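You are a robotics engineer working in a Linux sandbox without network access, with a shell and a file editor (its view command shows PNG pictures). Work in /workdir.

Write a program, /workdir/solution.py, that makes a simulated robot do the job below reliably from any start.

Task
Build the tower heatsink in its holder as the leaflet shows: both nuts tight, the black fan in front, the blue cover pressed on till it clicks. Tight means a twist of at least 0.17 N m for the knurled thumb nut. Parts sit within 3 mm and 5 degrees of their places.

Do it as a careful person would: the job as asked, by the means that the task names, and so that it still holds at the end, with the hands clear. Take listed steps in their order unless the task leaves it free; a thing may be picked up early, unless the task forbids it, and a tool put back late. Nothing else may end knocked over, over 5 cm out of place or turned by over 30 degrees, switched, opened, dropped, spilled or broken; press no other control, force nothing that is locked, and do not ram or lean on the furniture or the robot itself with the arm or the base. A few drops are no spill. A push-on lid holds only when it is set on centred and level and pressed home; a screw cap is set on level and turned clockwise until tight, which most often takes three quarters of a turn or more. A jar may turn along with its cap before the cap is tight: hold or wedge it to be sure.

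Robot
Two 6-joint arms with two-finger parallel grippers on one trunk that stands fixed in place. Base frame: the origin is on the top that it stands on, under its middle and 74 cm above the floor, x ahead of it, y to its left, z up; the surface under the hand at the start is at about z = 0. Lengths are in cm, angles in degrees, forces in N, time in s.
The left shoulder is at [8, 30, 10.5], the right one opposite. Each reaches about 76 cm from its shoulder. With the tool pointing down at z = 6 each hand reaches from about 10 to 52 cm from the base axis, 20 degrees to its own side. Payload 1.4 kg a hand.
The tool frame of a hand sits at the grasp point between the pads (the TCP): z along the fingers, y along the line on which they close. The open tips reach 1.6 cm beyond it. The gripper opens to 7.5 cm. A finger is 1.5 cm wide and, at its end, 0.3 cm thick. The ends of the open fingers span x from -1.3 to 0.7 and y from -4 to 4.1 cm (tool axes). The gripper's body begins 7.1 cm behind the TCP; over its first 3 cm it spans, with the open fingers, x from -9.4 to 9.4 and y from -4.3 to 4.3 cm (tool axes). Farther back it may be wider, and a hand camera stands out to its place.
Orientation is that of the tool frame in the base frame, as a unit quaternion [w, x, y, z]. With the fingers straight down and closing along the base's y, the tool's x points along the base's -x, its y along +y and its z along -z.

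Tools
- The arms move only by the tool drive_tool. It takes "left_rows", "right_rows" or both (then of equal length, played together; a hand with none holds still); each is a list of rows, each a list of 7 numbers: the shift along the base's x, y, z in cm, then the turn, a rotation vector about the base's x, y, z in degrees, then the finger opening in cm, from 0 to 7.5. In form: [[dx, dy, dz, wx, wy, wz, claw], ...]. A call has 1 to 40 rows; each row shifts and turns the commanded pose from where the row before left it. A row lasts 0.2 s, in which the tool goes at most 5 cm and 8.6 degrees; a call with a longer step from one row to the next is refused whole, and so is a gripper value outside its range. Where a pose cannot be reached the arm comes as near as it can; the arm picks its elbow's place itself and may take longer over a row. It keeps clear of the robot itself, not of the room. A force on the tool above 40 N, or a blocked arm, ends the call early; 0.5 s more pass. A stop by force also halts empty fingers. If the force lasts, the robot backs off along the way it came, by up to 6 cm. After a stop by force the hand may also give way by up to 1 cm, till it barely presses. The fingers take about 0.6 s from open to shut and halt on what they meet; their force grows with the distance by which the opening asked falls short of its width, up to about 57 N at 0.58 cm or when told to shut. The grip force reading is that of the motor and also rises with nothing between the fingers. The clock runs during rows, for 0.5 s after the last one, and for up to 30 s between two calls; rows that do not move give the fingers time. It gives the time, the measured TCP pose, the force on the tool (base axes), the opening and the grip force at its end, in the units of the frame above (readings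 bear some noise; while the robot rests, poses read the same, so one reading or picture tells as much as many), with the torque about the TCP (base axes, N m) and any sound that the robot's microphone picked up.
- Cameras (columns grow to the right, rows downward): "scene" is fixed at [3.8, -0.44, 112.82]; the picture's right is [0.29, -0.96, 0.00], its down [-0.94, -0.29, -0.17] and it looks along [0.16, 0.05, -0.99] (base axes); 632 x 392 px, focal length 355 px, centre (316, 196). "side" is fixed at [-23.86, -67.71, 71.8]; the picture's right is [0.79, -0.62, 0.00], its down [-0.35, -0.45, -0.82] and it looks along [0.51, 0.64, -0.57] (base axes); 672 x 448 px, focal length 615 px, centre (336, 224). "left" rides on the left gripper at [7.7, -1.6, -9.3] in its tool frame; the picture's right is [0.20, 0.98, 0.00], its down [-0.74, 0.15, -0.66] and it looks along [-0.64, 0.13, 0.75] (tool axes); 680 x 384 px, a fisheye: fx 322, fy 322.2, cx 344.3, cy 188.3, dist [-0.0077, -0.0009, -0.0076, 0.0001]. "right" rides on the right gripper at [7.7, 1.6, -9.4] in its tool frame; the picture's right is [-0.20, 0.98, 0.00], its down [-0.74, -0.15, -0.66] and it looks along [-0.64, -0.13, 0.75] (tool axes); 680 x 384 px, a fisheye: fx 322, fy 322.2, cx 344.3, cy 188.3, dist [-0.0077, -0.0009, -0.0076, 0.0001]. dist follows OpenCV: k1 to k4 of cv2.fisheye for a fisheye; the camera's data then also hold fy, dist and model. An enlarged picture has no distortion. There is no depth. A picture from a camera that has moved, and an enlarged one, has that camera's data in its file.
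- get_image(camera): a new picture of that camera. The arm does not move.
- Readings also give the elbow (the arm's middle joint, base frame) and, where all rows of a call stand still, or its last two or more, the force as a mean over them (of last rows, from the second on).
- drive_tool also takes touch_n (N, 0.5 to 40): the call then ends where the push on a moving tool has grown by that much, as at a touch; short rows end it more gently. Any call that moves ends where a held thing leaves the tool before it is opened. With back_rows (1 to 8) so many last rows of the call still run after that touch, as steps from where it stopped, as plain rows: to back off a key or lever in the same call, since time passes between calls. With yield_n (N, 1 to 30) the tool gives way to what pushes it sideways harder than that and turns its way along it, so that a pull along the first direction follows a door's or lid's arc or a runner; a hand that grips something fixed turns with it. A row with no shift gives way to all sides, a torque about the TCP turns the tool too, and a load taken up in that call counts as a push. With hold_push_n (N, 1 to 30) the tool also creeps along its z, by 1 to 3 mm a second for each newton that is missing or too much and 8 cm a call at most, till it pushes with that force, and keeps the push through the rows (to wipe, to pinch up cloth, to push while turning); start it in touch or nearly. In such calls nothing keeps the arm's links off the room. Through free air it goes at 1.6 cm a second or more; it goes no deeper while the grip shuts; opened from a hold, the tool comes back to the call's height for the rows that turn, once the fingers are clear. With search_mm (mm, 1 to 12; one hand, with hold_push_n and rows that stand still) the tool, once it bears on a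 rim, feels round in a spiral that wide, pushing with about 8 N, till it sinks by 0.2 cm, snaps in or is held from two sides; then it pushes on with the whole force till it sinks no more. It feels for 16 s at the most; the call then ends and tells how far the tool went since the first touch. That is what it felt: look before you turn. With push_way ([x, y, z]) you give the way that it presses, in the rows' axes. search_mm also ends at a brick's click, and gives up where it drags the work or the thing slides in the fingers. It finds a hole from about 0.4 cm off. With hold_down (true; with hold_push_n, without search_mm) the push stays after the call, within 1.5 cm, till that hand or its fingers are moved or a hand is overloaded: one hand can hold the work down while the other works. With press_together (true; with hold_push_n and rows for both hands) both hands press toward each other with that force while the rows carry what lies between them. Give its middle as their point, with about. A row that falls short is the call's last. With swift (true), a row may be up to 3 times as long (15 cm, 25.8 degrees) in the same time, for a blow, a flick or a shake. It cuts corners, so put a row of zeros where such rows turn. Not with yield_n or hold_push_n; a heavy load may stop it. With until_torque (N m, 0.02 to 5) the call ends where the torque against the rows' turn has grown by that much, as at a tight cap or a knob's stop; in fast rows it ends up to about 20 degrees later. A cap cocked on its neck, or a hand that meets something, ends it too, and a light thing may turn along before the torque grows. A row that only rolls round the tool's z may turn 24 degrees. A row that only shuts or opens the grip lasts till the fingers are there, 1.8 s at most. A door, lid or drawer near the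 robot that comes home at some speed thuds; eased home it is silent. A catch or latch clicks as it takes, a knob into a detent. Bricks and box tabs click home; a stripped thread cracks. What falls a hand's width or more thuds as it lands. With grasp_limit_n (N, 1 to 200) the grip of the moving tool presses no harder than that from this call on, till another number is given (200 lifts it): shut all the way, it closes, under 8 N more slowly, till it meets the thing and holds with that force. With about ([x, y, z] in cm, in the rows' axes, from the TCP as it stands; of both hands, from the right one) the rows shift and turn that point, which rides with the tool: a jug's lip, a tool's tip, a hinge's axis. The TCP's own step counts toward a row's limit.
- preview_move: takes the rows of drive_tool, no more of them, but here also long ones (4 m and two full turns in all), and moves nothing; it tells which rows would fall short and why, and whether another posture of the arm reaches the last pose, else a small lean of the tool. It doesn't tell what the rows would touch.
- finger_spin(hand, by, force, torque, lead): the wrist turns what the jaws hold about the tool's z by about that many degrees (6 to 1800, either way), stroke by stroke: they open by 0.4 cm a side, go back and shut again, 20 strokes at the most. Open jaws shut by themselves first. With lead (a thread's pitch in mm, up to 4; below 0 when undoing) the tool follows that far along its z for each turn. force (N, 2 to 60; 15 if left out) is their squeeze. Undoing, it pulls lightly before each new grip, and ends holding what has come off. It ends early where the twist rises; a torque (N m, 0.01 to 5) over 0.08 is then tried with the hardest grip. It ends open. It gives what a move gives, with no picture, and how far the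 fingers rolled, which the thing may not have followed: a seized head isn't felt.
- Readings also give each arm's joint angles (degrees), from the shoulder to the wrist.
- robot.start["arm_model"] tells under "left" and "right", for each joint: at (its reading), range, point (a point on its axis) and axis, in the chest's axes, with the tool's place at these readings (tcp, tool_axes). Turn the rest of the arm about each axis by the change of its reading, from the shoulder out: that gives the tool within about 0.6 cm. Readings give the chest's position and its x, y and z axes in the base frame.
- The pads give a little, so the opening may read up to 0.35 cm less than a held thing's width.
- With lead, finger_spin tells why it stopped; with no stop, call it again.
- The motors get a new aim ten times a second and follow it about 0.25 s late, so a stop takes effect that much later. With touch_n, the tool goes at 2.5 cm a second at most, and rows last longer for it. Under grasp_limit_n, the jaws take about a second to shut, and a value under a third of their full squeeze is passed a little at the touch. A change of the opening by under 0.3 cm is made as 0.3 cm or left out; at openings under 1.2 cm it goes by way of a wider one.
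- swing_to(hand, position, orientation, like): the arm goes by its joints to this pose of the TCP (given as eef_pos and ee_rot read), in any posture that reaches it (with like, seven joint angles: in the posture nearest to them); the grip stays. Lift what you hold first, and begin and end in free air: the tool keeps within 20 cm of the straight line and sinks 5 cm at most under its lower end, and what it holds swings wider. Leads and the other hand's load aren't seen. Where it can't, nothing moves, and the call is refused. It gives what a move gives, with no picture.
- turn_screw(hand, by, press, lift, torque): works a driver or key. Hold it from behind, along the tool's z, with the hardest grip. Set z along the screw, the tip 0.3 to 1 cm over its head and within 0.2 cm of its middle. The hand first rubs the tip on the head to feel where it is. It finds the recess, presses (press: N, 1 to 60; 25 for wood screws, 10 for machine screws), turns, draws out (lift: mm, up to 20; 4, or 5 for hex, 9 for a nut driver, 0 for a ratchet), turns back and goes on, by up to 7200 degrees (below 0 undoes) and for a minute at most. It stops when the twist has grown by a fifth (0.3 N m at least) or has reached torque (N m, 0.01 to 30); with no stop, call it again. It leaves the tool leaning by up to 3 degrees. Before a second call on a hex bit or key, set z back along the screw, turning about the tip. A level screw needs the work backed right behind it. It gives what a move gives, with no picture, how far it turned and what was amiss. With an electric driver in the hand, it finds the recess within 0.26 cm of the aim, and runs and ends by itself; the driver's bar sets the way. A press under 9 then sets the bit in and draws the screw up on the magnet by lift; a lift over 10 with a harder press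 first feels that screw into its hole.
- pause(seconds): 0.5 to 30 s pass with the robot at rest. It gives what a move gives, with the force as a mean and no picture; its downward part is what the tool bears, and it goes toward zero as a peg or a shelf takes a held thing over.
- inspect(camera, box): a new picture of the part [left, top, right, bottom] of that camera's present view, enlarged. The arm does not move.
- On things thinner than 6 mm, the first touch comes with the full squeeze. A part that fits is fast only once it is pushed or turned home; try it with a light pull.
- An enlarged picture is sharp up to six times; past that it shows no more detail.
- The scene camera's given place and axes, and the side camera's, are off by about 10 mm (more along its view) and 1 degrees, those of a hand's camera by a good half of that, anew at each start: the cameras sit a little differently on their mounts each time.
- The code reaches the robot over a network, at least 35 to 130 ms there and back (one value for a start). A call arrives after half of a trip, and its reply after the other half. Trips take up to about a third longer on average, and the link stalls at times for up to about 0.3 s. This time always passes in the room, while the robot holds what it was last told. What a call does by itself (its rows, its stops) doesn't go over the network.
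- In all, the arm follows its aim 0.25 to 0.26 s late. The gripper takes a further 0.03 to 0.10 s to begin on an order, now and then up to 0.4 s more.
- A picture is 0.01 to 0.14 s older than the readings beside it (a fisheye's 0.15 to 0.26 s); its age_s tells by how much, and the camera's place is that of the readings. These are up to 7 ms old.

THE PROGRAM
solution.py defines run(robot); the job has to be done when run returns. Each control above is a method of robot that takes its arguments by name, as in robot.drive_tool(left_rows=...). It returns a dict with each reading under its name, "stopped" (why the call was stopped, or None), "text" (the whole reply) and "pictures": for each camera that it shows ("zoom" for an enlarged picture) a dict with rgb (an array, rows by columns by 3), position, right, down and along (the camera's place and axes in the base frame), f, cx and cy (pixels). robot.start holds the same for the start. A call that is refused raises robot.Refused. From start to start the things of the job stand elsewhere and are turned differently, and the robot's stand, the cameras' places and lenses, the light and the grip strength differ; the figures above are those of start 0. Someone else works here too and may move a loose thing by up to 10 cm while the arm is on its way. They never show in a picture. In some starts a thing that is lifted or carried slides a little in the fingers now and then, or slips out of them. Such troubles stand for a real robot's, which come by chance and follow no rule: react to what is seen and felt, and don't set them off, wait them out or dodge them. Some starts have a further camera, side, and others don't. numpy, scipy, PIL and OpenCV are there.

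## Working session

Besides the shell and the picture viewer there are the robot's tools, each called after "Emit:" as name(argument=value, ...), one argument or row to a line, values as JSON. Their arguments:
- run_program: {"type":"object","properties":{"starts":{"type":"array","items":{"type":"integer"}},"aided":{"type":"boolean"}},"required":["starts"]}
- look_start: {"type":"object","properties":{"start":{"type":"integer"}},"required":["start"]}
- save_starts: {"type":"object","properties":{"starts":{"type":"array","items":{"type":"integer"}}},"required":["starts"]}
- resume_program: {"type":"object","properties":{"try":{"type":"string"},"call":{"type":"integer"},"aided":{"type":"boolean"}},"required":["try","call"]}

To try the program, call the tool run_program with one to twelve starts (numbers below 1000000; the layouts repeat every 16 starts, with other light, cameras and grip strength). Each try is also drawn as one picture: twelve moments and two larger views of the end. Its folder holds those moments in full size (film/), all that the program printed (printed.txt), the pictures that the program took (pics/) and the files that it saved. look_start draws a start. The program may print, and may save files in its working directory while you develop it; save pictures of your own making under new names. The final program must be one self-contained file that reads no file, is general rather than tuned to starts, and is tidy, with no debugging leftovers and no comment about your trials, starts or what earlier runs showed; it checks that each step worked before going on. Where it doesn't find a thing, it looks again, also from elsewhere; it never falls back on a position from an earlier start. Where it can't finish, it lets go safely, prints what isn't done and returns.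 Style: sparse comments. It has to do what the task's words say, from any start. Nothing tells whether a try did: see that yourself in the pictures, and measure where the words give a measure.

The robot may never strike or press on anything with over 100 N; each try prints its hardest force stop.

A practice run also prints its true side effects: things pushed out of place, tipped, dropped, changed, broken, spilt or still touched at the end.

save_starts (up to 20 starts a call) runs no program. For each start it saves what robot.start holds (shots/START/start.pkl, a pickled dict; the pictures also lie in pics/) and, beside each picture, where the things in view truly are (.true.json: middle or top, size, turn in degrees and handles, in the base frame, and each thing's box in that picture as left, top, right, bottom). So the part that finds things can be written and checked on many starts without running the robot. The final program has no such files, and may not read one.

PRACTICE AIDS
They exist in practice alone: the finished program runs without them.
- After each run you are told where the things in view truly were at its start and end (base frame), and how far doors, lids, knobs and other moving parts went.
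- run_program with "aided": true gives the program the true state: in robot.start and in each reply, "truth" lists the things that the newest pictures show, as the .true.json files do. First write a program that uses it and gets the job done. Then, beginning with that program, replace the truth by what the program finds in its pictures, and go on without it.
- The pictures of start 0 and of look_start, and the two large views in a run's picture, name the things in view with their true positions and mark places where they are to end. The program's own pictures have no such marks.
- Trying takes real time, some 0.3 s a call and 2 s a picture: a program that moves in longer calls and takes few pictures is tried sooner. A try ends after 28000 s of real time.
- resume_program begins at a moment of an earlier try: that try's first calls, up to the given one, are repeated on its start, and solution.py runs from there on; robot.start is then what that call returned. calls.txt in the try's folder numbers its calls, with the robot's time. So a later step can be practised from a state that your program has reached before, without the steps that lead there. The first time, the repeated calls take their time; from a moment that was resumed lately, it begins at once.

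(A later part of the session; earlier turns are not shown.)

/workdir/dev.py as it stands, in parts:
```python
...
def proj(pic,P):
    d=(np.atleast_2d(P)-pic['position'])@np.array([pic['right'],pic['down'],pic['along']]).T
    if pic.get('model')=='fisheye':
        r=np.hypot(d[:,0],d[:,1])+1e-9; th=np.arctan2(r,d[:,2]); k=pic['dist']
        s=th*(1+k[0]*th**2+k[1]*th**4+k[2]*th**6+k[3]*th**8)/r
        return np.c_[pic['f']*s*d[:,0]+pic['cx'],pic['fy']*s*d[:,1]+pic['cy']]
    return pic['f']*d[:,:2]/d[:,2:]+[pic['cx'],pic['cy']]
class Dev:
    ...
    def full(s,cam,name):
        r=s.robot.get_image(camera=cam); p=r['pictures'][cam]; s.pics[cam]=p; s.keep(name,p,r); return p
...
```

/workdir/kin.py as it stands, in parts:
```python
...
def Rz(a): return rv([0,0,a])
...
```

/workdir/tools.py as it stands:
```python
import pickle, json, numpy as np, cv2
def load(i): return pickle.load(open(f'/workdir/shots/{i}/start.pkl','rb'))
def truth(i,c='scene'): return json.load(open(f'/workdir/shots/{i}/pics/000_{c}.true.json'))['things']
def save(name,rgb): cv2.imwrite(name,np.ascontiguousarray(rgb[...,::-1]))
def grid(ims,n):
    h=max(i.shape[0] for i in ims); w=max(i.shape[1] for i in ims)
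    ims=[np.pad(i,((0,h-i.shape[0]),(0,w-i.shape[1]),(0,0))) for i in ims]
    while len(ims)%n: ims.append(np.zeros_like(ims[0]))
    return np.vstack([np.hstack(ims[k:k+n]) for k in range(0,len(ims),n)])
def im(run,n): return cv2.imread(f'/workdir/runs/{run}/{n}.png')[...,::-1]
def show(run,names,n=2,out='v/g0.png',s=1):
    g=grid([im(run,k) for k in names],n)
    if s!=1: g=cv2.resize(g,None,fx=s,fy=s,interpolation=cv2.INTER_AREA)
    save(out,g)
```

Emit:
run_program(
  starts=[5],
  aided=true,
)

```text
start 5: the program ran to its end; ended at 91 s after 134 calls; force stops 0; side effects: none; picture: runs/006_start5/film.png
truly, at the start (base frame, cm): copper base block middle [28.4, 21.2, 1.6], turned 15.0 degrees; looped heat pipe middle [40.6, 18.5, 7.0], turned -90.0 degrees; looped heat pipe middle [44.4, 18.5, 7.0], turned -90.0 degrees; looped heat pipe middle [48.4, 18.5, 7.0], turned -90.0 degrees; clamp bar middle [16.1, 10.1, 0.9], turned 136.0 degrees; fin pack middle [33.0, -32.5, 1.0], turned 0.0 degrees; fin pack middle [20.6, -37.5, 1.0], turned 14.0 degrees; fin pack middle [62.2, -35.4, 1.0], turned -54.0 degrees; fin pack middle [35.9, -42.5, 1.0], turned 137.0 degrees; slide-on fan middle [46.7, -15.3, 4.2], turned 67.0 degrees; slide-on fan middle [47.1, -36.1, 4.2], turned -93.0 degrees; knurled thumb nut middle [24.4, 3.7, 0.7], turned -83.0 degrees; knurled thumb nut middle [29.3, 5.9, 0.7], turned -110.0 degrees; top cover middle [40.1, 5.9, 0.7], turned 33.0 degrees; carton middle [48.0, 43.5, 4.5], turned 0.0 degrees; carton middle [48.0, -59.5, 4.5], turned 0.0 degrees
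truly, at the end (base frame, cm): copper base block middle [28.4, 21.2, 1.6], turned 15.0 degrees; looped heat pipe middle [40.6, 18.5, 7.0], turned -90.0 degrees; looped heat pipe middle [44.4, 18.5, 7.0], turned -90.0 degrees; looped heat pipe middle [48.4, 18.5, 7.0], turned -90.0 degrees; clamp bar middle [16.1, 10.1, 0.9], turned 136.0 degrees; fin pack middle [33.0, -32.5, 1.0], turned 0.0 degrees; fin pack middle [20.6, -37.5, 1.0], turned 14.0 degrees; fin pack middle [62.2, -35.4, 1.0], turned -54.0 degrees; fin pack middle [35.9, -42.5, 1.0], turned 137.0 degrees; slide-on fan middle [46.7, -15.3, 4.2], turned 67.0 degrees; slide-on fan middle [47.1, -36.1, 4.2], turned -93.0 degrees; knurled thumb nut middle [24.4, 3.7, 0.7], turned -83.0 degrees; knurled thumb nut middle [29.3, 5.9, 0.7], turned -110.0 degrees; top cover middle [40.1, 5.9, 0.7], turned 33.0 degrees; tower heatsink leaflet middle [61.7, 5.7, 13.3], turned -90.0 degrees; carton middle [48.0, -59.5, 4.5], turned 0.0 degrees
-5.06 -13.02  15.69] None [-0.1, 0.8, -1.2]
go left [17.97  8.3   4.1 ] err [-0.22  0.19 -0.01] [ 0.5  -0.18  0.33] None [-1.6, 1.9, -0.1]
go left [17.97  8.3   4.1 ] err [ 0.05 -0.08 -0.09] [-0.02  0.05 -0.14] None [-0.9, 1.8, -0.7]
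go left [15.79 10.4   5.  ] err [-0.11 -0.09  0.02] [-0.16  0.53 -0.68] None [0.9, 0.0, 1.5]
go left [15.79 10.4   5.  ] err [ 0.1  -0.02  0.02] [ 0.09 -0.16 -0.09] None [0.6, 1.3, -0.4]
go left [14.07 12.06  5.14] err [ 0.08 -0.11  0.01] [ 2.12  2.03 -0.13] None [0.8, -0.6, 0.0]
go left [14.07 12.06  5.14] err [ 0.07 -0.11  0.01] [ 2.12  2.03 -0.13] None [-0.3, 0.0, 0.9]
go left [16.05  9.81  5.01] err [-1.25  1.43  0.06] [-23.44  -7.41  39.42] None [-0.9, -0.3, -0.6]
go left [16.05  9.81  5.01] err [-1.24  1.43  0.07] [-23.6   -7.4   39.41] None [-0.9, -0.6, -1.2]
go left [13.98  8.88  5.37] err [ 0.2   0.5  -0.13] [  1.3    1.18 -19.17] None [1.0, 1.7, -0.2]
go left [13.98  8.88  5.37] err [ 0.2   0.5  -0.15] [  1.33   1.18 -18.92] None [0.0, 0.5, -1.1]
go left [14.18  9.38 13.  ] err [ 0.05 -0.04 -0.02] [-0.01  0.11  0.01] None [-0.7, 0.2, -0.6]
go left [29.07 18.69 13.  ] err [-1.84 -1.07 -0.16] [-4.79 -7.3   8.99] None [-0.5, 1.9, -1.0]
go left [29.07 18.69  4.8 ] err [-0.12 -0.02  0.16] [0.44 0.25 0.28] None [-0.7, 0.5, -0.4]
go left [29.07 18.69  4.8 ] err [ 0.01  0.02 -0.14] [ 0.03  0.06 -0.25] None [-1.9, 0.8, -0.4]
go left [27.77 23.56  6.07] err [0.15 0.16 0.09] [ 0.6  -0.2   0.15] None [0.1, -1.3, -0.1]
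go left [27.77 23.56  6.07] err [-0.03 -0.   -0.  ] [-0.1  -0.22 -0.13] None [0.3, -0.6, 0.4]
go left [25.95 21.2   6.07] err [-0.05 -0.18 -0.07] [-0.5 -0.6 -0.3] None [-0.7, 1.2, -1.1]
go left [25.95 21.2   6.07] err [-0.01 -0.06  0.01] [-0.04  0.23  0.11] None [-1.1, 1.6, -0.7]
go left [28.82 18.5  16.19] err [ 0.05  0.07 -0.09] [ 0.26  0.33 -0.02] None [-0.4, 0.9, -1.2]
go left [28.82 18.5  16.19] err [-0.1  -0.02  0.01] [ 0.28 -0.03 -0.38] None [0.6, 0.1, 0.6]
go left [31.1  24.   16.19] err [0.12 0.15 0.03] [-0.12  0.16  0.94] None [0.1, -0.6, -0.9]
go left [31.1  24.   16.19] err [ 0.03 -0.01  0.03] [-0.16 -0.01 -0.12] None [-1.1, -0.1, 0.5]
go left [33.44 18.5  18.62] err [ 0.01 -0.08  0.06] [-0.24 -0.39 -0.62] None [-0.4, 1.7, -1.9]
go left [33.44 18.5  18.62] err [-0.06 -0.08 -0.07] [ 0.13  0.08 -0.09] None [-0.4, 0.6, -1.4]
go left [27.78  8.54  4.79] err [-0.06  0.24  0.1 ] [0.14 0.4  0.64] None [0.9, 0.0, 0.3]
go left [27.78  8.54  4.79] err [ 0.02 -0.06 -0.03] [-0.19  0.18  0.13] None [-0.1, 0.6, 0.9]
```

```bash
cd /workdir; python3 -c "
from tools import *
r='006_start5'
show(r,['holder0','holder2','holder3','holder5','bar0','bar2','pipe0','pipe1','base1'],n=3,s=0.75)
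"
```

```text
(no output)
```

View /workdir/v/g0.png

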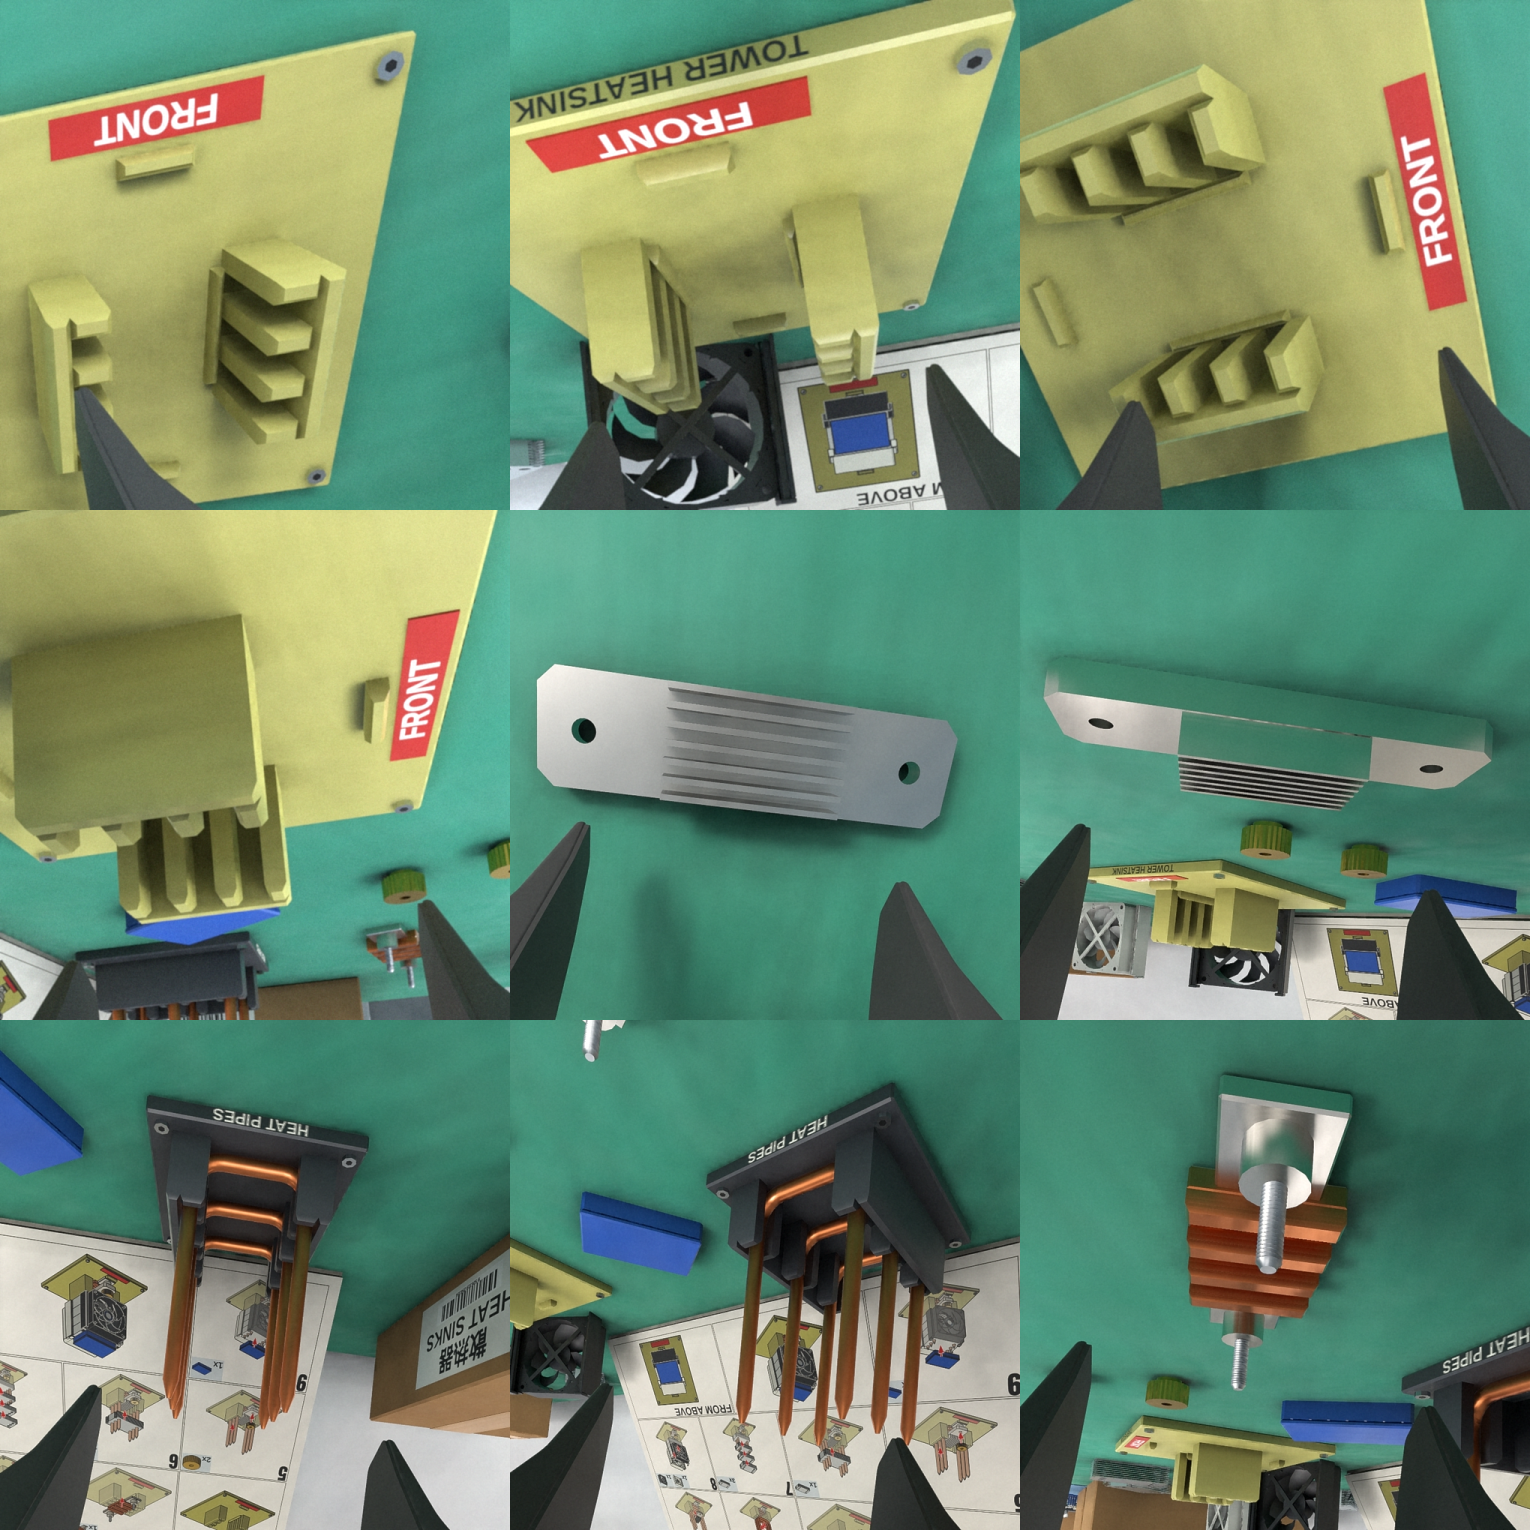

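```bash
cd /workdir; cat > rect.py <<'E'
from tools import *
from kin import *
exec(open('dev.py').read())
def log(run): return {e['name']:e for e in pickle.load(open(f'runs/{run}/log.pkl','rb'))}
def rectify(pic,c,yaw,z,hx,hy,s=40,g=True):
    xs=np.arange(-hx,hx,1/s); ys=np.arange(hy,-hy,-1/s); X,Y=np.meshgrid(xs,ys)
    P=np.c_[X.ravel(),Y.ravel(),0*X.ravel()]@Rz(yaw).T+[c[0],c[1],z]
    u=proj(pic,P).reshape(*X.shape,2).astype(np.float32)
    o=cv2.remap(pic['rgb'],u[...,0]-.5,u[...,1]-.5,cv2.INTER_CUBIC)
    if g:
        for x in range(-int(hx),int(hx)+1):
            for y in range(-int(hy),int(hy)+1):
                cv2.circle(o,(int(round((x+hx)*s)),int(round((hy-y)*s))),2 if x*y==0 else 1,(255,0,255),-1)
    return o
E
python3 -c "
from rect import *
L=log('006_start5')
p=L['scene_holder']['pic']
a=rectify(p,(35,-10),0,.7,9,8,s=40)
hsv=cv2.cvtColor(rectify(p,(35,-10),0,.7,9,8,s=40,g=False),cv2.COLOR_RGB2HSV)
m=((hsv[...,0]<40)&(hsv[...,1]>60)).astype(np.uint8); n,l,st,_=cv2.connectedComponentsWithStats(m); k=1+st[1:,4].argmax()
r=cv2.minAreaRect(np.argwhere(l==k)[:,::-1].astype(np.float32)); print(r[0][0]/40-9,8-r[0][1]/40,np.array(r[1])/40,r[2])
c=(35+r[0][0]/40-9,-10+8-r[0][1]/40); yaw=-(r[2] if r[2]<45 else r[2]-90)
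print(c,yaw,p['position'])
save('v/g0.png',np.hstack([rectify(p,c,yaw,.7,8,7,s=50),rectify(p,c,yaw,4.7,5,7,s=50)]))
"
```

```text
1.299998474121093 -1.1624984741210938 [13.5  13.62] 0.0
(36.2999984741211, -11.162498474121094) -0.0 [ 49.46  -7.54 111.27]
```

View /workdir/v/g0.png

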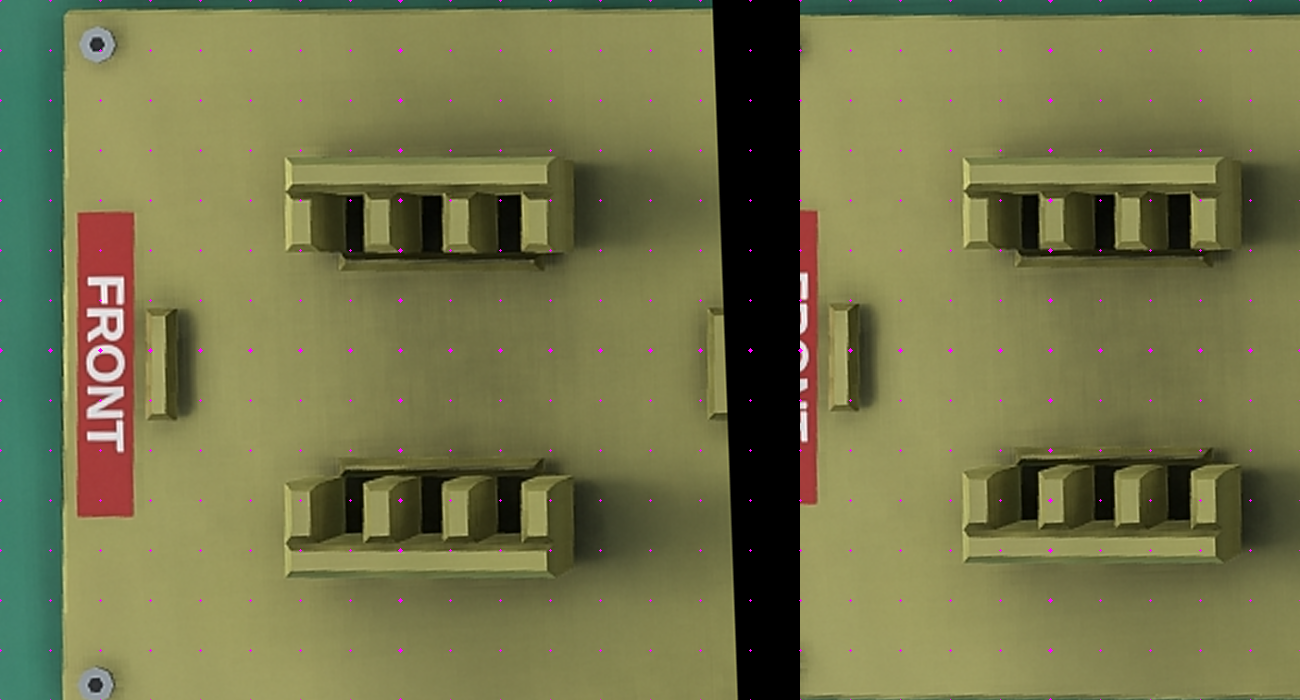

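```bash
cd /workdir; mkdir -p src; cat > src/a_geo.py <<'E'
"""Builds the tower heatsink. Lengths are in cm, angles in degrees, poses are 4x4 matrices."""
import itertools

import cv2
import numpy as np
from scipy.optimize import least_squares
from scipy.spatial.transform import Rotation

X, Y, Z = np.eye(3)


# ---------------------------------------------------------------- poses

def pose(p=(0, 0, 0), turn=(0, 0, 0)):
    T = np.eye(4)
    T[:3, :3] = cv2.Rodrigues(np.radians(np.asarray(turn, float)))[0]
    T[:3, 3] = p
    return T


def flat(x, y, z=0.0, yaw=0.0):
    return pose((x, y, z), (0, 0, yaw))


def inv(T):
    out = np.eye(4)
    out[:3, :3] = T[:3, :3].T
    out[:3, 3] = -T[:3, :3].T @ T[:3, 3]
    return out


def carry(T, P):
    return np.asarray(P, float) @ T[:3, :3].T + T[:3, 3]


def turn_of(R):
    return np.degrees(Rotation.from_matrix(R[:3, :3]).as_rotvec())


def gap(A, B):
    """Shift and turn, in world axes, that take pose B to pose A."""
    return np.r_[A[:3, 3] - B[:3, 3], turn_of(A[:3, :3] @ B[:3, :3].T)]


def nudge(T, d):
    out = pose(turn=d[3:]) @ T
    out[:3, 3] = T[:3, 3] + d[:3]
    return out


def yaw_of(T):
    return np.degrees(np.arctan2(T[1, 0] - T[0, 1], T[0, 0] + T[1, 1]))


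def tilt_of(T):
    return np.degrees(np.arccos(np.clip(T[2, 2], -1, 1)))


def wrap(angle, period=360):
    return (angle + period / 2) % period - period / 2


def norm(v):
    return np.linalg.norm(v, axis=-1)


def unit(v):
    v = np.asarray(v, float)
    return v / (norm(v)[..., None] + 1e-12)


def across(axis):
    a = unit(np.cross(axis, X if abs(axis[0]) < 0.8 else Y))
    return a, np.cross(axis, a)


E
cat > src/b_shape.py <<'E'
# ---------------------------------------------------------------- shapes

class Shape:
    """A union of convex solids, with the lines that it shows to a camera."""

    def __init__(self, spacing=0.2):
        self.spacing = spacing
        self.solids, self.lines, self.rods = [], [], []

    def count(self, length):
        return max(2, int(length / self.spacing + 0.37))

    def line(self, a, b, n1=Z, n2=None, weight=1.0):
        """An edge between faces with the normals n1 and n2, or a line drawn on the face n1."""
        a, b = np.array(a, float), np.array(b, float)
        n = self.count(norm(b - a))
        P = a + np.outer((np.arange(n) + 0.5) / n, b - a)
        self.add(P, unit(b - a), n1, n1 if n2 is None else n2, weight)

    def add(self, P, tangent, n1, n2, weight):
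        parts = [np.broadcast_to(v, P.shape) for v in (P, tangent, n1, n2)]
        self.lines.append(np.column_stack(parts + [np.full(len(P), weight)]))

    def outline(self, corners, normal=Z, weight=1.0):
        for a, b in zip(corners, np.roll(corners, 1, 0)):
            self.line(a, b, normal, weight=weight)

    def circle(self, centre, r, normal=Z, rim=False, weight=1.0):
        a, b = across(normal)
        n = max(12, self.count(2 * np.pi * r))
        t = np.arange(n) * 2 * np.pi / n
        out = np.outer(np.cos(t), a) + np.outer(np.sin(t), b)
        self.add(np.array(centre) + r * out, np.cross(normal, out), normal, out if rim else normal, weight)

    def solid(self, planes, weight=1.0):
        planes = np.array(planes, float)
        planes /= norm(planes[:, :3])[:, None]
        self.solids.append(planes)
        A, d = planes[:, :3], planes[:, 3]
        for i, j in itertools.combinations(range(len(A)) if weight else (), 2):
            t = np.cross(A[i], A[j])
            if norm(t) < 0.1:
                continue
            p = np.linalg.solve([A[i], A[j], t], [d[i], d[j], 0])
            t = unit(t)
            rate, room = A @ t, d - A @ p
            if (room[abs(rate) < 1e-6] < -1e-6).any():
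                continue
            lo = (room[rate < -1e-6] / rate[rate < -1e-6]).max()
            hi = (room[rate > 1e-6] / rate[rate > 1e-6]).min()
            if hi - lo > 0.33:
                self.line(p + lo * t, p + hi * t, A[i], A[j], weight)

    def box(self, x, y, z, top=(0, 0), corner=0.0, weight=1.0):
        """top: bevels of the upper edges that face x and y; corner: bevel of the upright edges."""
        spans = [sorted(v) for v in (x, y, z)]
        faces = [[np.r_[-axis, -lo], np.r_[axis, hi]] for axis, (lo, hi) in zip((X, Y, Z), spans)]
        planes = [f for pair in faces for f in pair]
        for side, cut in zip(faces, top):
            planes += [f + faces[2][1] - [0, 0, 0, cut] for f in side if cut]
        planes += [f + g - [0, 0, 0, corner] for f in faces[0] for g in faces[1] if corner]
        self.solid(planes, weight)

    def rod(self, a, b, ra, rb=None, ends=(False, False), weight=1.0):
        a, b, rb = np.array(a, float), np.array(b, float), ra if rb is None else rb
        axis, length = unit(b - a), norm(b - a)
        u, v = across(axis)
        planes = [np.r_[-axis, -axis @ a], np.r_[axis, axis @ b]]
        for t in np.arange(8) * np.pi / 4:
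            n = u * np.cos(t) + v * np.sin(t) + axis * 0.92 * (ra - rb) / length
            planes.append(np.r_[n, n @ a + 0.92 * ra])
        self.solid(planes, 0)
        if weight:
            n = self.count(length)
            t = (np.arange(n) + 0.5) / n
            slope = np.full(n, (ra - rb) / length)
            self.rods.append(np.c_[a + np.outer(t, b - a), np.tile(axis, (n, 1)), ra + t * (rb - ra), slope,
                                   np.full(n, weight)])
        for shown, centre, r, normal in zip(ends, (a, b), (ra, rb), (-axis, axis)):
            if shown:
                self.circle(centre, r, normal, rim=True, weight=weight)

    def done(self):
        self.lines = np.vstack(self.lines + [np.zeros((0, 13))])
        self.rods = np.vstack(self.rods + [np.zeros((0, 9))])
        self.planes = np.vstack(self.solids)
        self.starts = np.cumsum([0] + [len(s) for s in self.solids[:-1]])
        return self

    def edges(self, eye):
        """Points, tangents and weights of all lines; those turned away from the eye weigh nothing."""
        L = self.lines
        ray = unit(eye - L[:, :3])
        f1, f2 = (ray * L[:, 6:9]).sum(1), (ray * L[:, 9:12]).sum(1)
        bend = (L[:, 6:9] * L[:, 9:12]).sum(1)
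        front = np.minimum(f1, f2)
        weight = np.where(f1 * f2 < 0, 1.0, np.where(bend > 0.99, front > 0.15, 0.7 * ((bend < 0.5) & (front > 0))))
        points, tangents, weights = [L[:, :3]], [L[:, 3:6]], [weight * L[:, 12]]
        centre, axis, r, slope, w = self.rods[:, :3], self.rods[:, 3:6], *self.rods[:, 6:].T
        ray = eye - centre
        height = (ray * axis).sum(1)
        ray = ray - height[:, None] * axis
        cos = (r - slope * height) / (norm(ray) + 1e-9)
        for side in (1, -1):
            sin = side * np.sqrt(np.clip(1 - cos ** 2, 0, 1))
            out = cos[:, None] * unit(ray) + sin[:, None] * np.cross(axis, unit(ray))
            points.append(centre + r[:, None] * out)
            tangents.append(unit(axis - slope[:, None] * out))
            weights.append(w * (abs(cos) < 0.95))
        return np.vstack(points), np.vstack(tangents), np.concatenate(weights)

    def hides(self, eye, P, grow=-0.012):
        A, d = self.planes[:, :3], self.planes[:, 3] + grow
        room = (d - A @ eye).astype(np.float32)
        rate = ((P - eye) @ A.T).astype(np.float32)
        rate[abs(rate) < 1e-9] = 1e-9
        t = room / rate
        enter = np.maximum.reduceat(np.where(rate < 0, t, 0), self.starts, 1)
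        leave = np.minimum.reduceat(np.where(rate > 0, np.minimum(t, 1), 1), self.starts, 1)
        return (np.maximum(enter, 0) < leave).any(1)

    def distance(self, P):
        """A lower bound of each point's distance from the shape, below zero inside."""
        over = P @ self.planes[:, :3].T - self.planes[:, 3]
        return np.maximum.reduceat(over, self.starts, 1).min(1)


E
cat > src/d_fit.py <<'E'
# ---------------------------------------------------------------- fitting shapes to pictures

FREE = (9, 9, 9, 30, 30, 30)
FIXED = (0,) * 6
ON_TABLE = (3, 3, 0, 0, 0, 20)


class Body:
    """A shape or a camera at a pose; slack is how far that pose may be off, per world axis."""

    def __init__(self, shape, T, slack=FIXED):
        self.shape, self.T = shape, T.copy()
        self.expect(T, slack)

    def expect(self, T, slack):
        self.prior, self.slack = T.copy(), np.array(slack, float)


class View:
    def __init__(self, picture, camera=None):
        self.picture = picture
        self.rgb = picture["rgb"]
        self.size = np.array(self.rgb.shape[1::-1])
        self.told = np.eye(4)
        axes = np.array([picture["right"], picture["down"], picture["along"]]).T
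        self.told[:3, :3] = Rotation.from_matrix(axes).as_matrix()
        self.told[:3, 3] = picture["position"]
        self.camera = camera or Body(None, self.told)
        self.f = np.array([picture["f"], picture.get("fy", picture["f"])])
        self.centre = np.array([picture["cx"], picture["cy"]])
        self.dist = picture["dist"] if picture.get("model") == "fisheye" else None
        self.screens = []
        self.tensors = {}

    def lens(self, Q):
        if self.dist is None:
            return Q[..., :2] / np.maximum(Q[..., 2:], 1e-3) * self.f + self.centre
        r = norm(Q[..., :2]) + 1e-9
        angle = np.arctan2(r, Q[..., 2])
        bent = angle * np.polyval([*self.dist[::-1], 1], np.minimum(angle, 1.25) ** 2)
        return Q[..., :2] * (bent / r)[..., None] * self.f + self.centre

    def project(self, P):
        return self.lens(carry(inv(self.camera.T), P))

    def inside(self, u, margin=3):
        ok = ((u > margin) & (u < self.size - margin)).all(-1)
        return ok if self.dist is None else ok & (norm(u - self.centre) < 1.03 * self.f[0])

    def sample(self, image, u):
        grid = (u - 0.5).astype(np.float32).reshape(len(u), -1, 2)
        out = cv2.remap(image, grid, None, cv2.INTER_LINEAR, borderMode=cv2.BORDER_CONSTANT)
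        return out.reshape(u.shape[:-1] + image.shape[2:])

    def tensor(self, blur):
        if blur not in self.tensors:
            image = cv2.GaussianBlur(self.rgb.astype(np.float32), (0, 0), blur)
            gx, gy = (cv2.Scharr(image, -1, *order, scale=np.hypot(blur, 0.8) / 13) for order in ((1, 0), (0, 1)))
            self.tensors[blur] = np.dstack([(gx * gx).sum(2), (gx * gy).sum(2), (gy * gy).sum(2)])
        return self.tensors[blur]

    def contrast(self, u, normal, blur):
        """Height of the colour step across the given normals."""
        J = self.sample(self.tensor(blur), u)
        nx, ny = normal[..., 0], normal[..., 1]
        along = J[..., 0] * nx * nx + 2 * J[..., 1] * nx * ny + J[..., 2] * ny * ny
        return np.sqrt(np.maximum(along - 3 * (J[..., 0] + J[..., 2] - along), 0))


class Trace:
    """The lines of a body that one view shows."""

    def __init__(self, view, body, others=()):
        self.view, self.body = view, body
        eye = view.camera.T[:3, 3]
        P, tangent, weight = body.shape.edges(carry(inv(body.T), eye))
        world = carry(body.T, P)
        keep = np.flatnonzero((weight > 0) & view.inside(view.project(world)))
        screens = [(b.shape, b.T, -0.012) for b in {body, *others}]
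        screens += [(shape, view.camera.T @ T, 0.08) for shape, T in view.screens]
        for shape, T, grow in screens:
            if len(keep):
                keep = keep[~shape.hides(carry(inv(T), eye), carry(inv(T), world[keep]), grow)]
        self.index, self.P, self.tangent, self.weight = keep, P[keep], tangent[keep], weight[keep]
        self.place()

    def place(self):
        self.world = carry(self.body.T, self.P)
        self.u = self.view.project(self.world)
        step = self.view.project(carry(self.body.T, self.P + 0.01 * self.tangent)) - self.u
        self.normal = unit(step[:, ::-1] * [1, -1])

    def search(self, reach):
        """Finds the picture's edges within reach pixels of each point."""
        blur = 0.8 if reach < 7 else 1.5 if reach < 16 else 2.5
        offsets = np.linspace(-reach - 1, reach + 1, 2 * min(int(2 * reach) + 2, 24) + 1)
        c = self.view.contrast(self.u[:, None] + offsets[:, None] * self.normal[:, None], self.normal[:, None], blur)
        left, mid, right = c[:, :-2], c[:, 1:-1], c[:, 2:]
        peak = (mid > left) & (mid >= right) & (mid > 6)
        shift = 0.5 * (left - right) / np.minimum(left - 2 * mid + right, -1e-6)
        self.found = offsets[1:-1] + np.clip(shift, -1, 1) * (offsets[1] - offsets[0])
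        self.strength = peak * mid ** 2 / (mid ** 2 + 20 ** 2)
        self.step = peak * mid
        self.u0, self.normal0 = self.u, self.normal

    def match(self, width):
        """Each point's signed distance from its best edge, and how much it counts."""
        miss = self.found - ((self.u - self.u0) * self.normal0).sum(1)[:, None]
        near = 1 / (1 + (miss / width) ** 2) ** 2
        best = np.arange(len(miss)), (near * self.strength * np.sqrt(self.step)).argmax(1)
        return miss[best], (near * self.strength)[best]

    def slopes(self):
        """Pixels across each line per cm that its point moves."""
        moved = self.view.project(self.world[:, None] + 0.01 * np.eye(3)) - self.u[:, None]
        return (moved * self.normal0[:, None]).sum(2) / 0.01

    def agreement(self, width=1.5):
        if len(self.P) < 8:
            return 0.0
        self.search(2 * width)
        return float(self.weight @ self.match(width)[1] / self.weight.sum())


def fit(views, bodies, reach=0.4, others=()):
    """Moves bodies and cameras till the lines lie on the pictures' edges; returns the information matrices."""
    movers = [b for b in dict.fromkeys([*bodies, *(v.camera for v in views)]) if b.slack.any()]
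    slack = np.concatenate([b.slack for b in movers])
    free, slots = slack > 0, {b: slice(6 * k, 6 * k + 6) for k, b in enumerate(movers)}
    for shrink in (1, 0.6, 0.35, 0.2, 0.1, 0):
        traces = [Trace(v, b, [*bodies, *others]) for v in views for b in bodies if v.camera in slots or b in slots]
        traces = [t for t in traces if len(t.P) >= 8]
        for t in traces:
            pixels = t.view.f[0] / norm(t.world - t.view.camera.T[:3, 3]).mean()
            t.reach = max(reach * shrink * pixels, 2.5)
            t.search(t.reach)
        for share in (0.8, 0.6, 0.45, 0.4):
            H, g = np.zeros((len(slack),) * 2), np.zeros(len(slack))
            for t in traces:
                miss, weight = t.match(t.reach * share)
                slopes, J = t.slopes(), np.zeros((len(miss), len(slack)))
                for b, sign in ((t.body, 1), (t.view.camera, -1)):
                    if b in slots:
                        J[:, slots[b]] = sign * np.c_[slopes, np.radians(np.cross(t.world - b.T[:3, 3], slopes))]
                weight = weight * t.weight / t.reach ** 2
                H += (J.T * weight) @ J
                g += J.T @ (weight * miss)
            stiff = 1 / slack[free] ** 2
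            back = np.concatenate([gap(b.prior, b.T) for b in movers])[free]
            step = np.zeros(len(slack))
            step[free] = np.linalg.solve(H[np.ix_(free, free)] + np.diag(stiff), g[free] + stiff * back)
            for b in movers:
                b.T = nudge(b.T, step[slots[b]])
            for t in traces:
                t.place()
    return {b: H[slots[b], slots[b]] for b in movers}


def slide(view, body, reach, others=()):
    """The picture shift, within reach cm, that best lays a body's lines on edges, and its score."""
    t = Trace(view, body, others)
    if len(t.P) < 8:
        return np.zeros(3), 0.0
    eye = view.camera.T[:3, 3]
    middle = t.world.mean(0)
    pixels = view.f[0] / norm(middle - eye)
    step = max(3 / pixels, reach / 14)
    span = np.arange(-reach, reach + step / 2, step)
    shifts = np.array([(a, b) for a in span for b in span]) @ np.array(across(unit(middle - eye)))
    some = slice(None, None, len(t.P) // 250 + 1)
    u = view.project(t.world[some] + shifts[:, None])
    c = view.contrast(u, t.normal[some], 1.5 if step * pixels < 4 else 2.5)
    score = (c ** 2 / (c ** 2 + 20 ** 2)) @ t.weight[some] / t.weight[some].sum()
    return shifts[score.argmax()], float(score.max())


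E
cat > vt.py <<'E'
import glob
from tools import *
for f in sorted(glob.glob('/workdir/src/[a-e]_*.py')): exec(compile(open(f).read(),f,'exec'))
np.set_printoptions(precision=2,suppress=True,linewidth=200)
def log(run): return {e['name']:e for e in pickle.load(open(f'/workdir/runs/{run}/log.pkl','rb'))}
def overlay(view,bodies,s=1,others=(),crop=None):
    o=cv2.resize(view.rgb,None,fx=s,fy=s,interpolation=cv2.INTER_CUBIC) if s!=1 else view.rgb.copy()
    U=[]
    for b in bodies:
        t=Trace(view,b,[*bodies,*others])
        if len(t.P)<2: continue
        t.search(3); m,w=t.match(1.5); U.append(t.u)
        for u,k in zip(t.u,w):
            cv2.circle(o,tuple(((u*s-.5)*16).astype(int).tolist()),14,(255,0,255) if k>.3 else (255,255,0) if k>.1 else (0,0,255),-1,cv2.LINE_AA,4)
    if crop and U:
        u=U[-1]*s; lo=np.maximum(u.min(0)-crop,0).astype(int); hi=(u.max(0)+crop).astype(int); o=o[lo[1]:hi[1],lo[0]:hi[0]]
    return o
def fitsize(o,n):
    k=n/max(o.shape[:2]); return cv2.resize(o,None,fx=k,fy=k,interpolation=cv2.INTER_AREA if k<1 else cv2.INTER_CUBIC)
def refine(make,par,obs,names,iters=6,reach=4,prior=0.3):
    """obs: list of (views, body, mover); adjusts shape parameters and the movers' poses"""
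    par=dict(par); p0=dict(par)
    for it in range(iters):
        sh=make(**par); Shape.count0=getattr(Shape,'count0',Shape.count)
        rec=[]; Shape.count=lambda s,l:(rec.append(Shape.count0(s,l)),rec[-1])[1]; make(**par)
        alt=[]
        for n in names:
            q=iter(rec); Shape.count=lambda s,l:next(q); alt.append(make(**{**par,n:par[n]+1e-4}))
        Shape.count=Shape.count0
        K=len(names); movers=list(dict.fromkeys(m for _,_,m in obs)); N=K+6*len(movers)
        H=np.zeros((N,N)); g=np.zeros(N); r=max(2.5,reach*(1-it/(iters-2))); E=[]
        for views,b,m in obs:
            b.shape=sh; o=K+6*movers.index(m)
            for v in views:
                t=Trace(v,b)
                if len(t.P)<8: continue
                t.search(r); miss,w=t.match(r*.5); sl=t.slopes(); J=np.zeros((len(miss),N)); eye=carry(inv(b.T),v.camera.T[:3,3])
                for k,a in enumerate(alt): J[:,k]=(((a.edges(eye)[0][t.index]-t.P)@b.T[:3,:3].T)*sl).sum(1)/1e-4
                J[:,o:o+6]=(1 if m is b else -1)*np.c_[sl,np.radians(np.cross(t.world-m.T[:3,3],sl))]
                w=w*t.weight; H+=(J.T*w)@J; g+=J.T@(w*miss); E.append(w.sum()/t.weight.sum())
        st=np.r_[np.full(K,1/prior**2),np.concatenate([1/np.maximum(m.slack,1e-6)**2 for m in movers])]
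        back=np.r_[[p0[n]-par[n] for n in names],np.concatenate([gap(m.prior,m.T) for m in movers])]
        d=np.linalg.solve(H+np.diag(st),g+st*back)
        for k,n in enumerate(names): par[n]+=d[k]
        for k,m in enumerate(movers): m.T=nudge(m.T,d[K+6*k:K+6*k+6])
    sd=np.sqrt(np.diag(np.linalg.inv(H+np.diag(st))))
    print(' '.join(f'{n}={par[n]:.3f}({sd[k]*3:.3f})' for k,n in enumerate(names)),'| agree',np.array(E))
    return par
def shiftcam(v,b,reach):
    d,sc=slide(v,b,reach); eye=v.camera.T[:3,3]; a=b.T[:3,3]-eye
    v.camera.T=nudge(v.camera.T,np.r_[0,0,0,np.degrees(np.cross(unit(a+d),unit(a)))]); return sc
E
cat > m_holder.py <<'E'
from vt import *
def holder(hx=7.5,hy=6.8,h=.7,c=.08,l0=-7.22,l1=-6.1,ly=3.05,sx=6.8,sy=6.1,sr=.36,sh=.12,cx=2.65,cy0=2.22,cy1=4.05,cyw=3.4,ct=4.7,pitch=1.5,slot=.44,ex0=5.25,ex1=5.85,ey=1.1,eh=.5,lx=2.05,ly0=1.85,lh=.5,b=.15,cb=.25):
    s=Shape()
    s.box((-hx,hx),(-hy,hy),(0,h),(c,c))
    s.outline([(l0,-ly,h),(l1,-ly,h),(l1,ly,h),(l0,ly,h)],weight=1.5)
    for i in (-1,1):
        for j in (-1,1):
            s.circle((i*sx,j*sy,h+sh),sr)
            s.box((j*(pitch+slot),j*cx),(i*cy0,i*cyw),(h,ct),(b,b),weight=.5)
            s.box((j*slot,j*(pitch-slot)),(i*cy0,i*cyw),(h,ct),(b,b),weight=.5)
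        s.box((-cx,cx),(i*cyw,i*cy1),(h,ct),(b,b),weight=.5)
        s.box((i*ex0,i*ex1),(-ey,ey),(h,h+eh),(b,b),weight=.5)
        s.box((-lx,lx),(i*ly0,i*(ly0+.6)),(h,h+lh),(b,b),weight=.5)
    return s.done()
if __name__=='__main__':
    import inspect,time
    par={k:v.default for k,v in inspect.signature(holder).parameters.items()}
    obs=[]; L5=log('006_start5'); L2=log('004_start2')
    for L,c,ns in ((L5,(37.0,-11.2),['scene_holder']+[f'holder{i}' for i in range(7)]),(L2,(30,-5.5),[f'holder{i}' for i in range(5)])):
        for n in ns:
            v=View(L[n]['pic']); vs=[v]; v.camera.slack=np.array([2,2,2,6,6,6.]); b=Body(holder(),flat(*c))
            if n+'_full' in L: vs.append(View(L[n+'_full']['pic'],v.camera))
            sc=shiftcam(vs[-1],b,3); t0=time.time(); fit(vs[-1:],[b],.8); fit(vs,[b],.3)
            print(n,round(sc,2),gap(v.camera.T,v.told),[round(Trace(w,b).agreement(),2) for w in vs],round(time.time()-t0,2))
            obs.append((vs,b,v.camera))
    pickle.dump([(o[2].T) for o in obs],open('v/h.pkl','wb'))
    names=[k for k in par if k not in('hy','cb')]
    par=refine(holder,par,obs,names,iters=10,reach=8)
    save('v/g0.png',grid([fitsize(overlay(obs[k][0][0],[obs[k][1]]),600) for k in (1,3,4,6)],2))
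E
python3 m_holder.py
```

```text
scene_holder 0.5 [ 1.34 -0.2  -2.84  0.13  0.98  0.04] [0.51] 0.12
holder0 0.62 [-1.1   0.21  0.03 -1.32 -2.7   0.53] [0.46, 0.48] 0.23
holder1 0.55 [-1.28 -0.16 -0.85  0.05 -3.45  0.46] [0.3, 0.4] 0.24
holder2 0.48 [-0.83 -0.19 -0.66  0.05 -2.11  0.62] [0.44, 0.51] 0.21
holder3 0.58 [-1.33 -0.57 -0.53  0.08 -3.22  0.5 ] [0.33, 0.44] 0.24
holder4 0.5 [-0.53 -0.97  0.02  0.04 -1.93  0.97] [0.46, 0.54] 0.25
holder5 0.54 [-0.27 -1.22  0.09 -0.77 -2.49  0.83] [0.54, 0.62] 0.21
holder6 0.51 [-0.6  -0.61 -0.66  0.38 -2.25  0.94] [0.28, 0.37] 0.23
holder0 0.5 [-2.84  0.25 -0.54  0.51 -1.38 -1.97] [0.41, 0.45] 0.2
holder1 0.42 [ 0.27  0.92 -0.19 -1.47  5.53 -3.1 ] [0.25, 0.28] 0.2
holder2 0.5 [-2.34 -0.61 -0.54 -0.59  1.91 -2.23] [0.44, 0.46] 0.2
holder3 0.54 [-2.53 -0.99 -0.74  1.    2.38 -1.35] [0.63, 0.62] 0.19
holder4 0.51 [-3.05 -0.5  -1.09  1.59 -0.27 -1.52] [0.44, 0.46] 0.2
hx=7.290(0.006) h=0.685(0.012) c=0.114(0.017) l0=-6.997(0.008) l1=-5.922(0.007) ly=2.918(0.007) sx=6.601(0.015) sy=6.106(0.015) sr=0.338(0.009) sh=0.114(0.023) cx=2.502(0.006) cy0=2.131(0.004) cy1=3.884(0.007) cyw=3.245(0.007) ct=4.581(0.026) pitch=1.456(0.005) slot=0.408(0.004) ex0=5.081(0.013) ex1=5.628(0.012) ey=1.072(0.015) eh=0.540(0.035) lx=1.945(0.033) ly0=1.785(0.011) lh=0.244(0.048) b=0.215(0.024) | agree [0.71 0.61 0.6  0.53 0.52 0.59 0.57 0.58 0.53 0.6  0.61 0.67 0.65 0.25 0.3  0.64 0.56 0.23 0.24 0.65 0.57 0.5  0.49 0.66 0.6 ]
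```

View /workdir/v/g0.png

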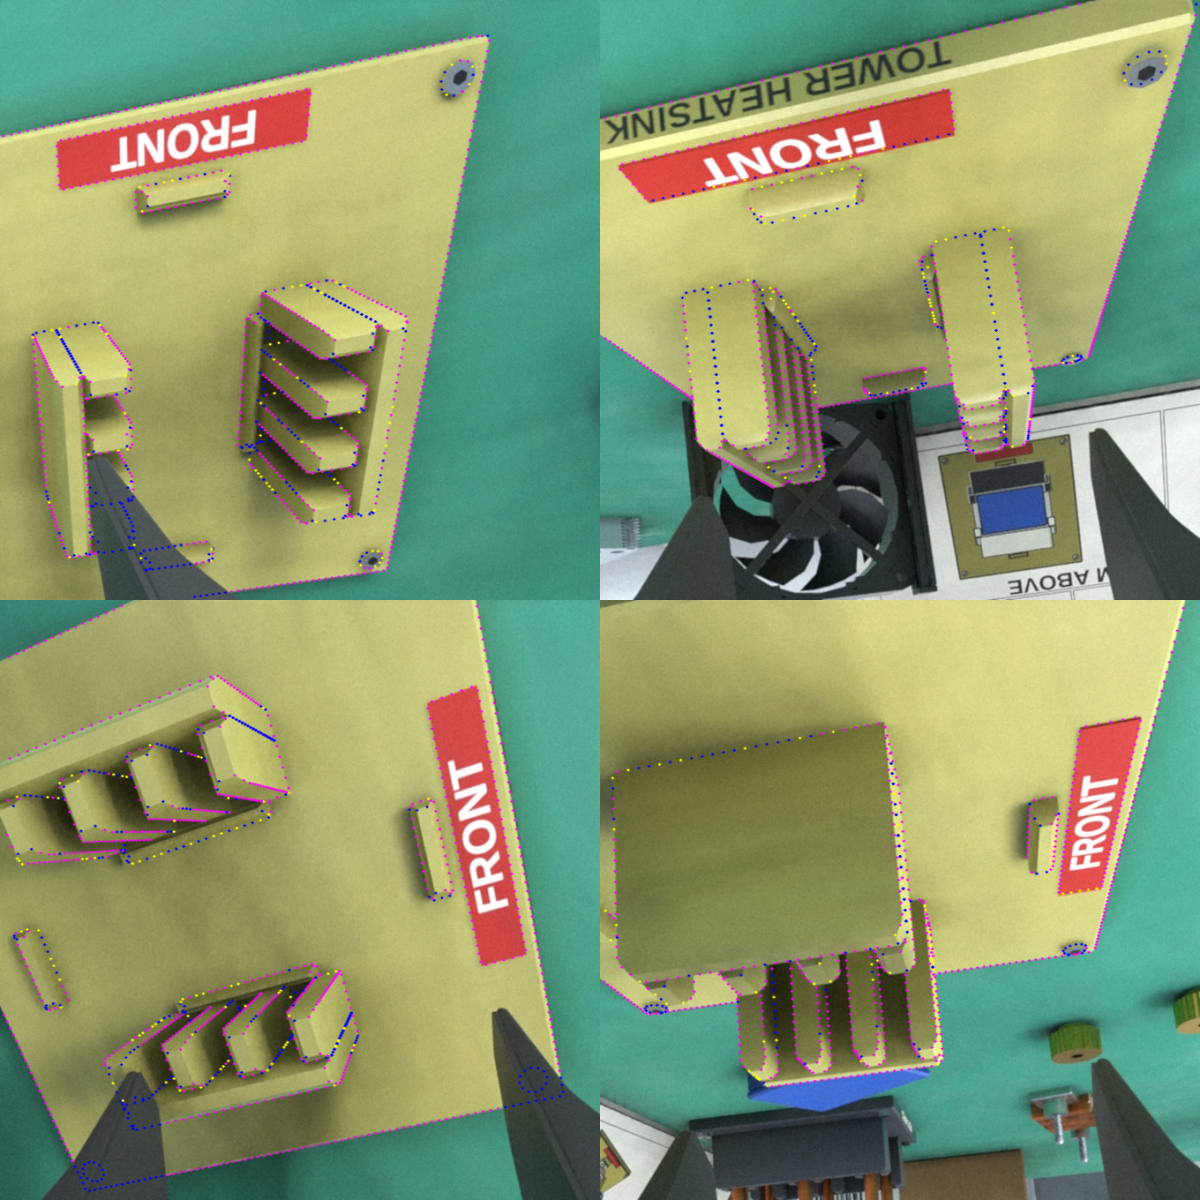

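```bash
cd /workdir; cat > t2.py <<'E'
from vt import *
import m_holder
L=log('006_start5')
def rectify(v,T,z,hx,hy,s=50):
    xs=np.arange(-hx,hx,1/s); ys=np.arange(hy,-hy,-1/s); A,B=np.meshgrid(xs,ys)
    u=v.project(carry(T,np.dstack([A,B,0*A+z]))).astype(np.float32)
    o=cv2.remap(v.rgb,u[...,0]-.5,u[...,1]-.5,cv2.INTER_CUBIC)
    o=(255*(o/255.)**.7).astype(np.uint8)
    for x in range(-int(hx),int(hx)+1):
        for y in range(-int(hy),int(hy)+1):
            cv2.circle(o,(int(round((x+hx)*s)),int(round((hy-y)*s))),2 if x*y==0 else 1,(255,0,255),-1)
    return o
print([k for k in L if k.startswith('sc')])
T={}
for t in truth(5)+[t for t in truth(5,'side')]: 
    k=t['name'].split()[-1]; T.setdefault(k,[]); 
    if t['centre'] not in [x['centre'] for x in T[k]]: T[k].append(t)
ims=[]
for k,i,z,hx,hy in (('fan',0,8.3,6.5,4),('fan',1,8.3,6.5,4),('pack',1,2,6.5,4),('block',0,1,6.5,4)):
    t=T[k][i]; c=t['centre']; ims.append(rectify(View(L[f'scene_{k}{i}']['pic']),flat(c[0]+2,c[1]-.9,0,t['yaw']+(90 if k=='block' else 0)),z,hx,hy))
save('v/g0.png',grid(ims,2))
E
python3 t2.py
```

```text
['scene', 'scene_holder', 'scene_rack', 'scene_block0', 'scene_bar0', 'scene_pack0', 'scene_pack1', 'scene_pack2', 'scene_pack3', 'scene_fan0', 'scene_fan1', 'scene_nut0', 'scene_nut1', 'scene_cover0']
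```

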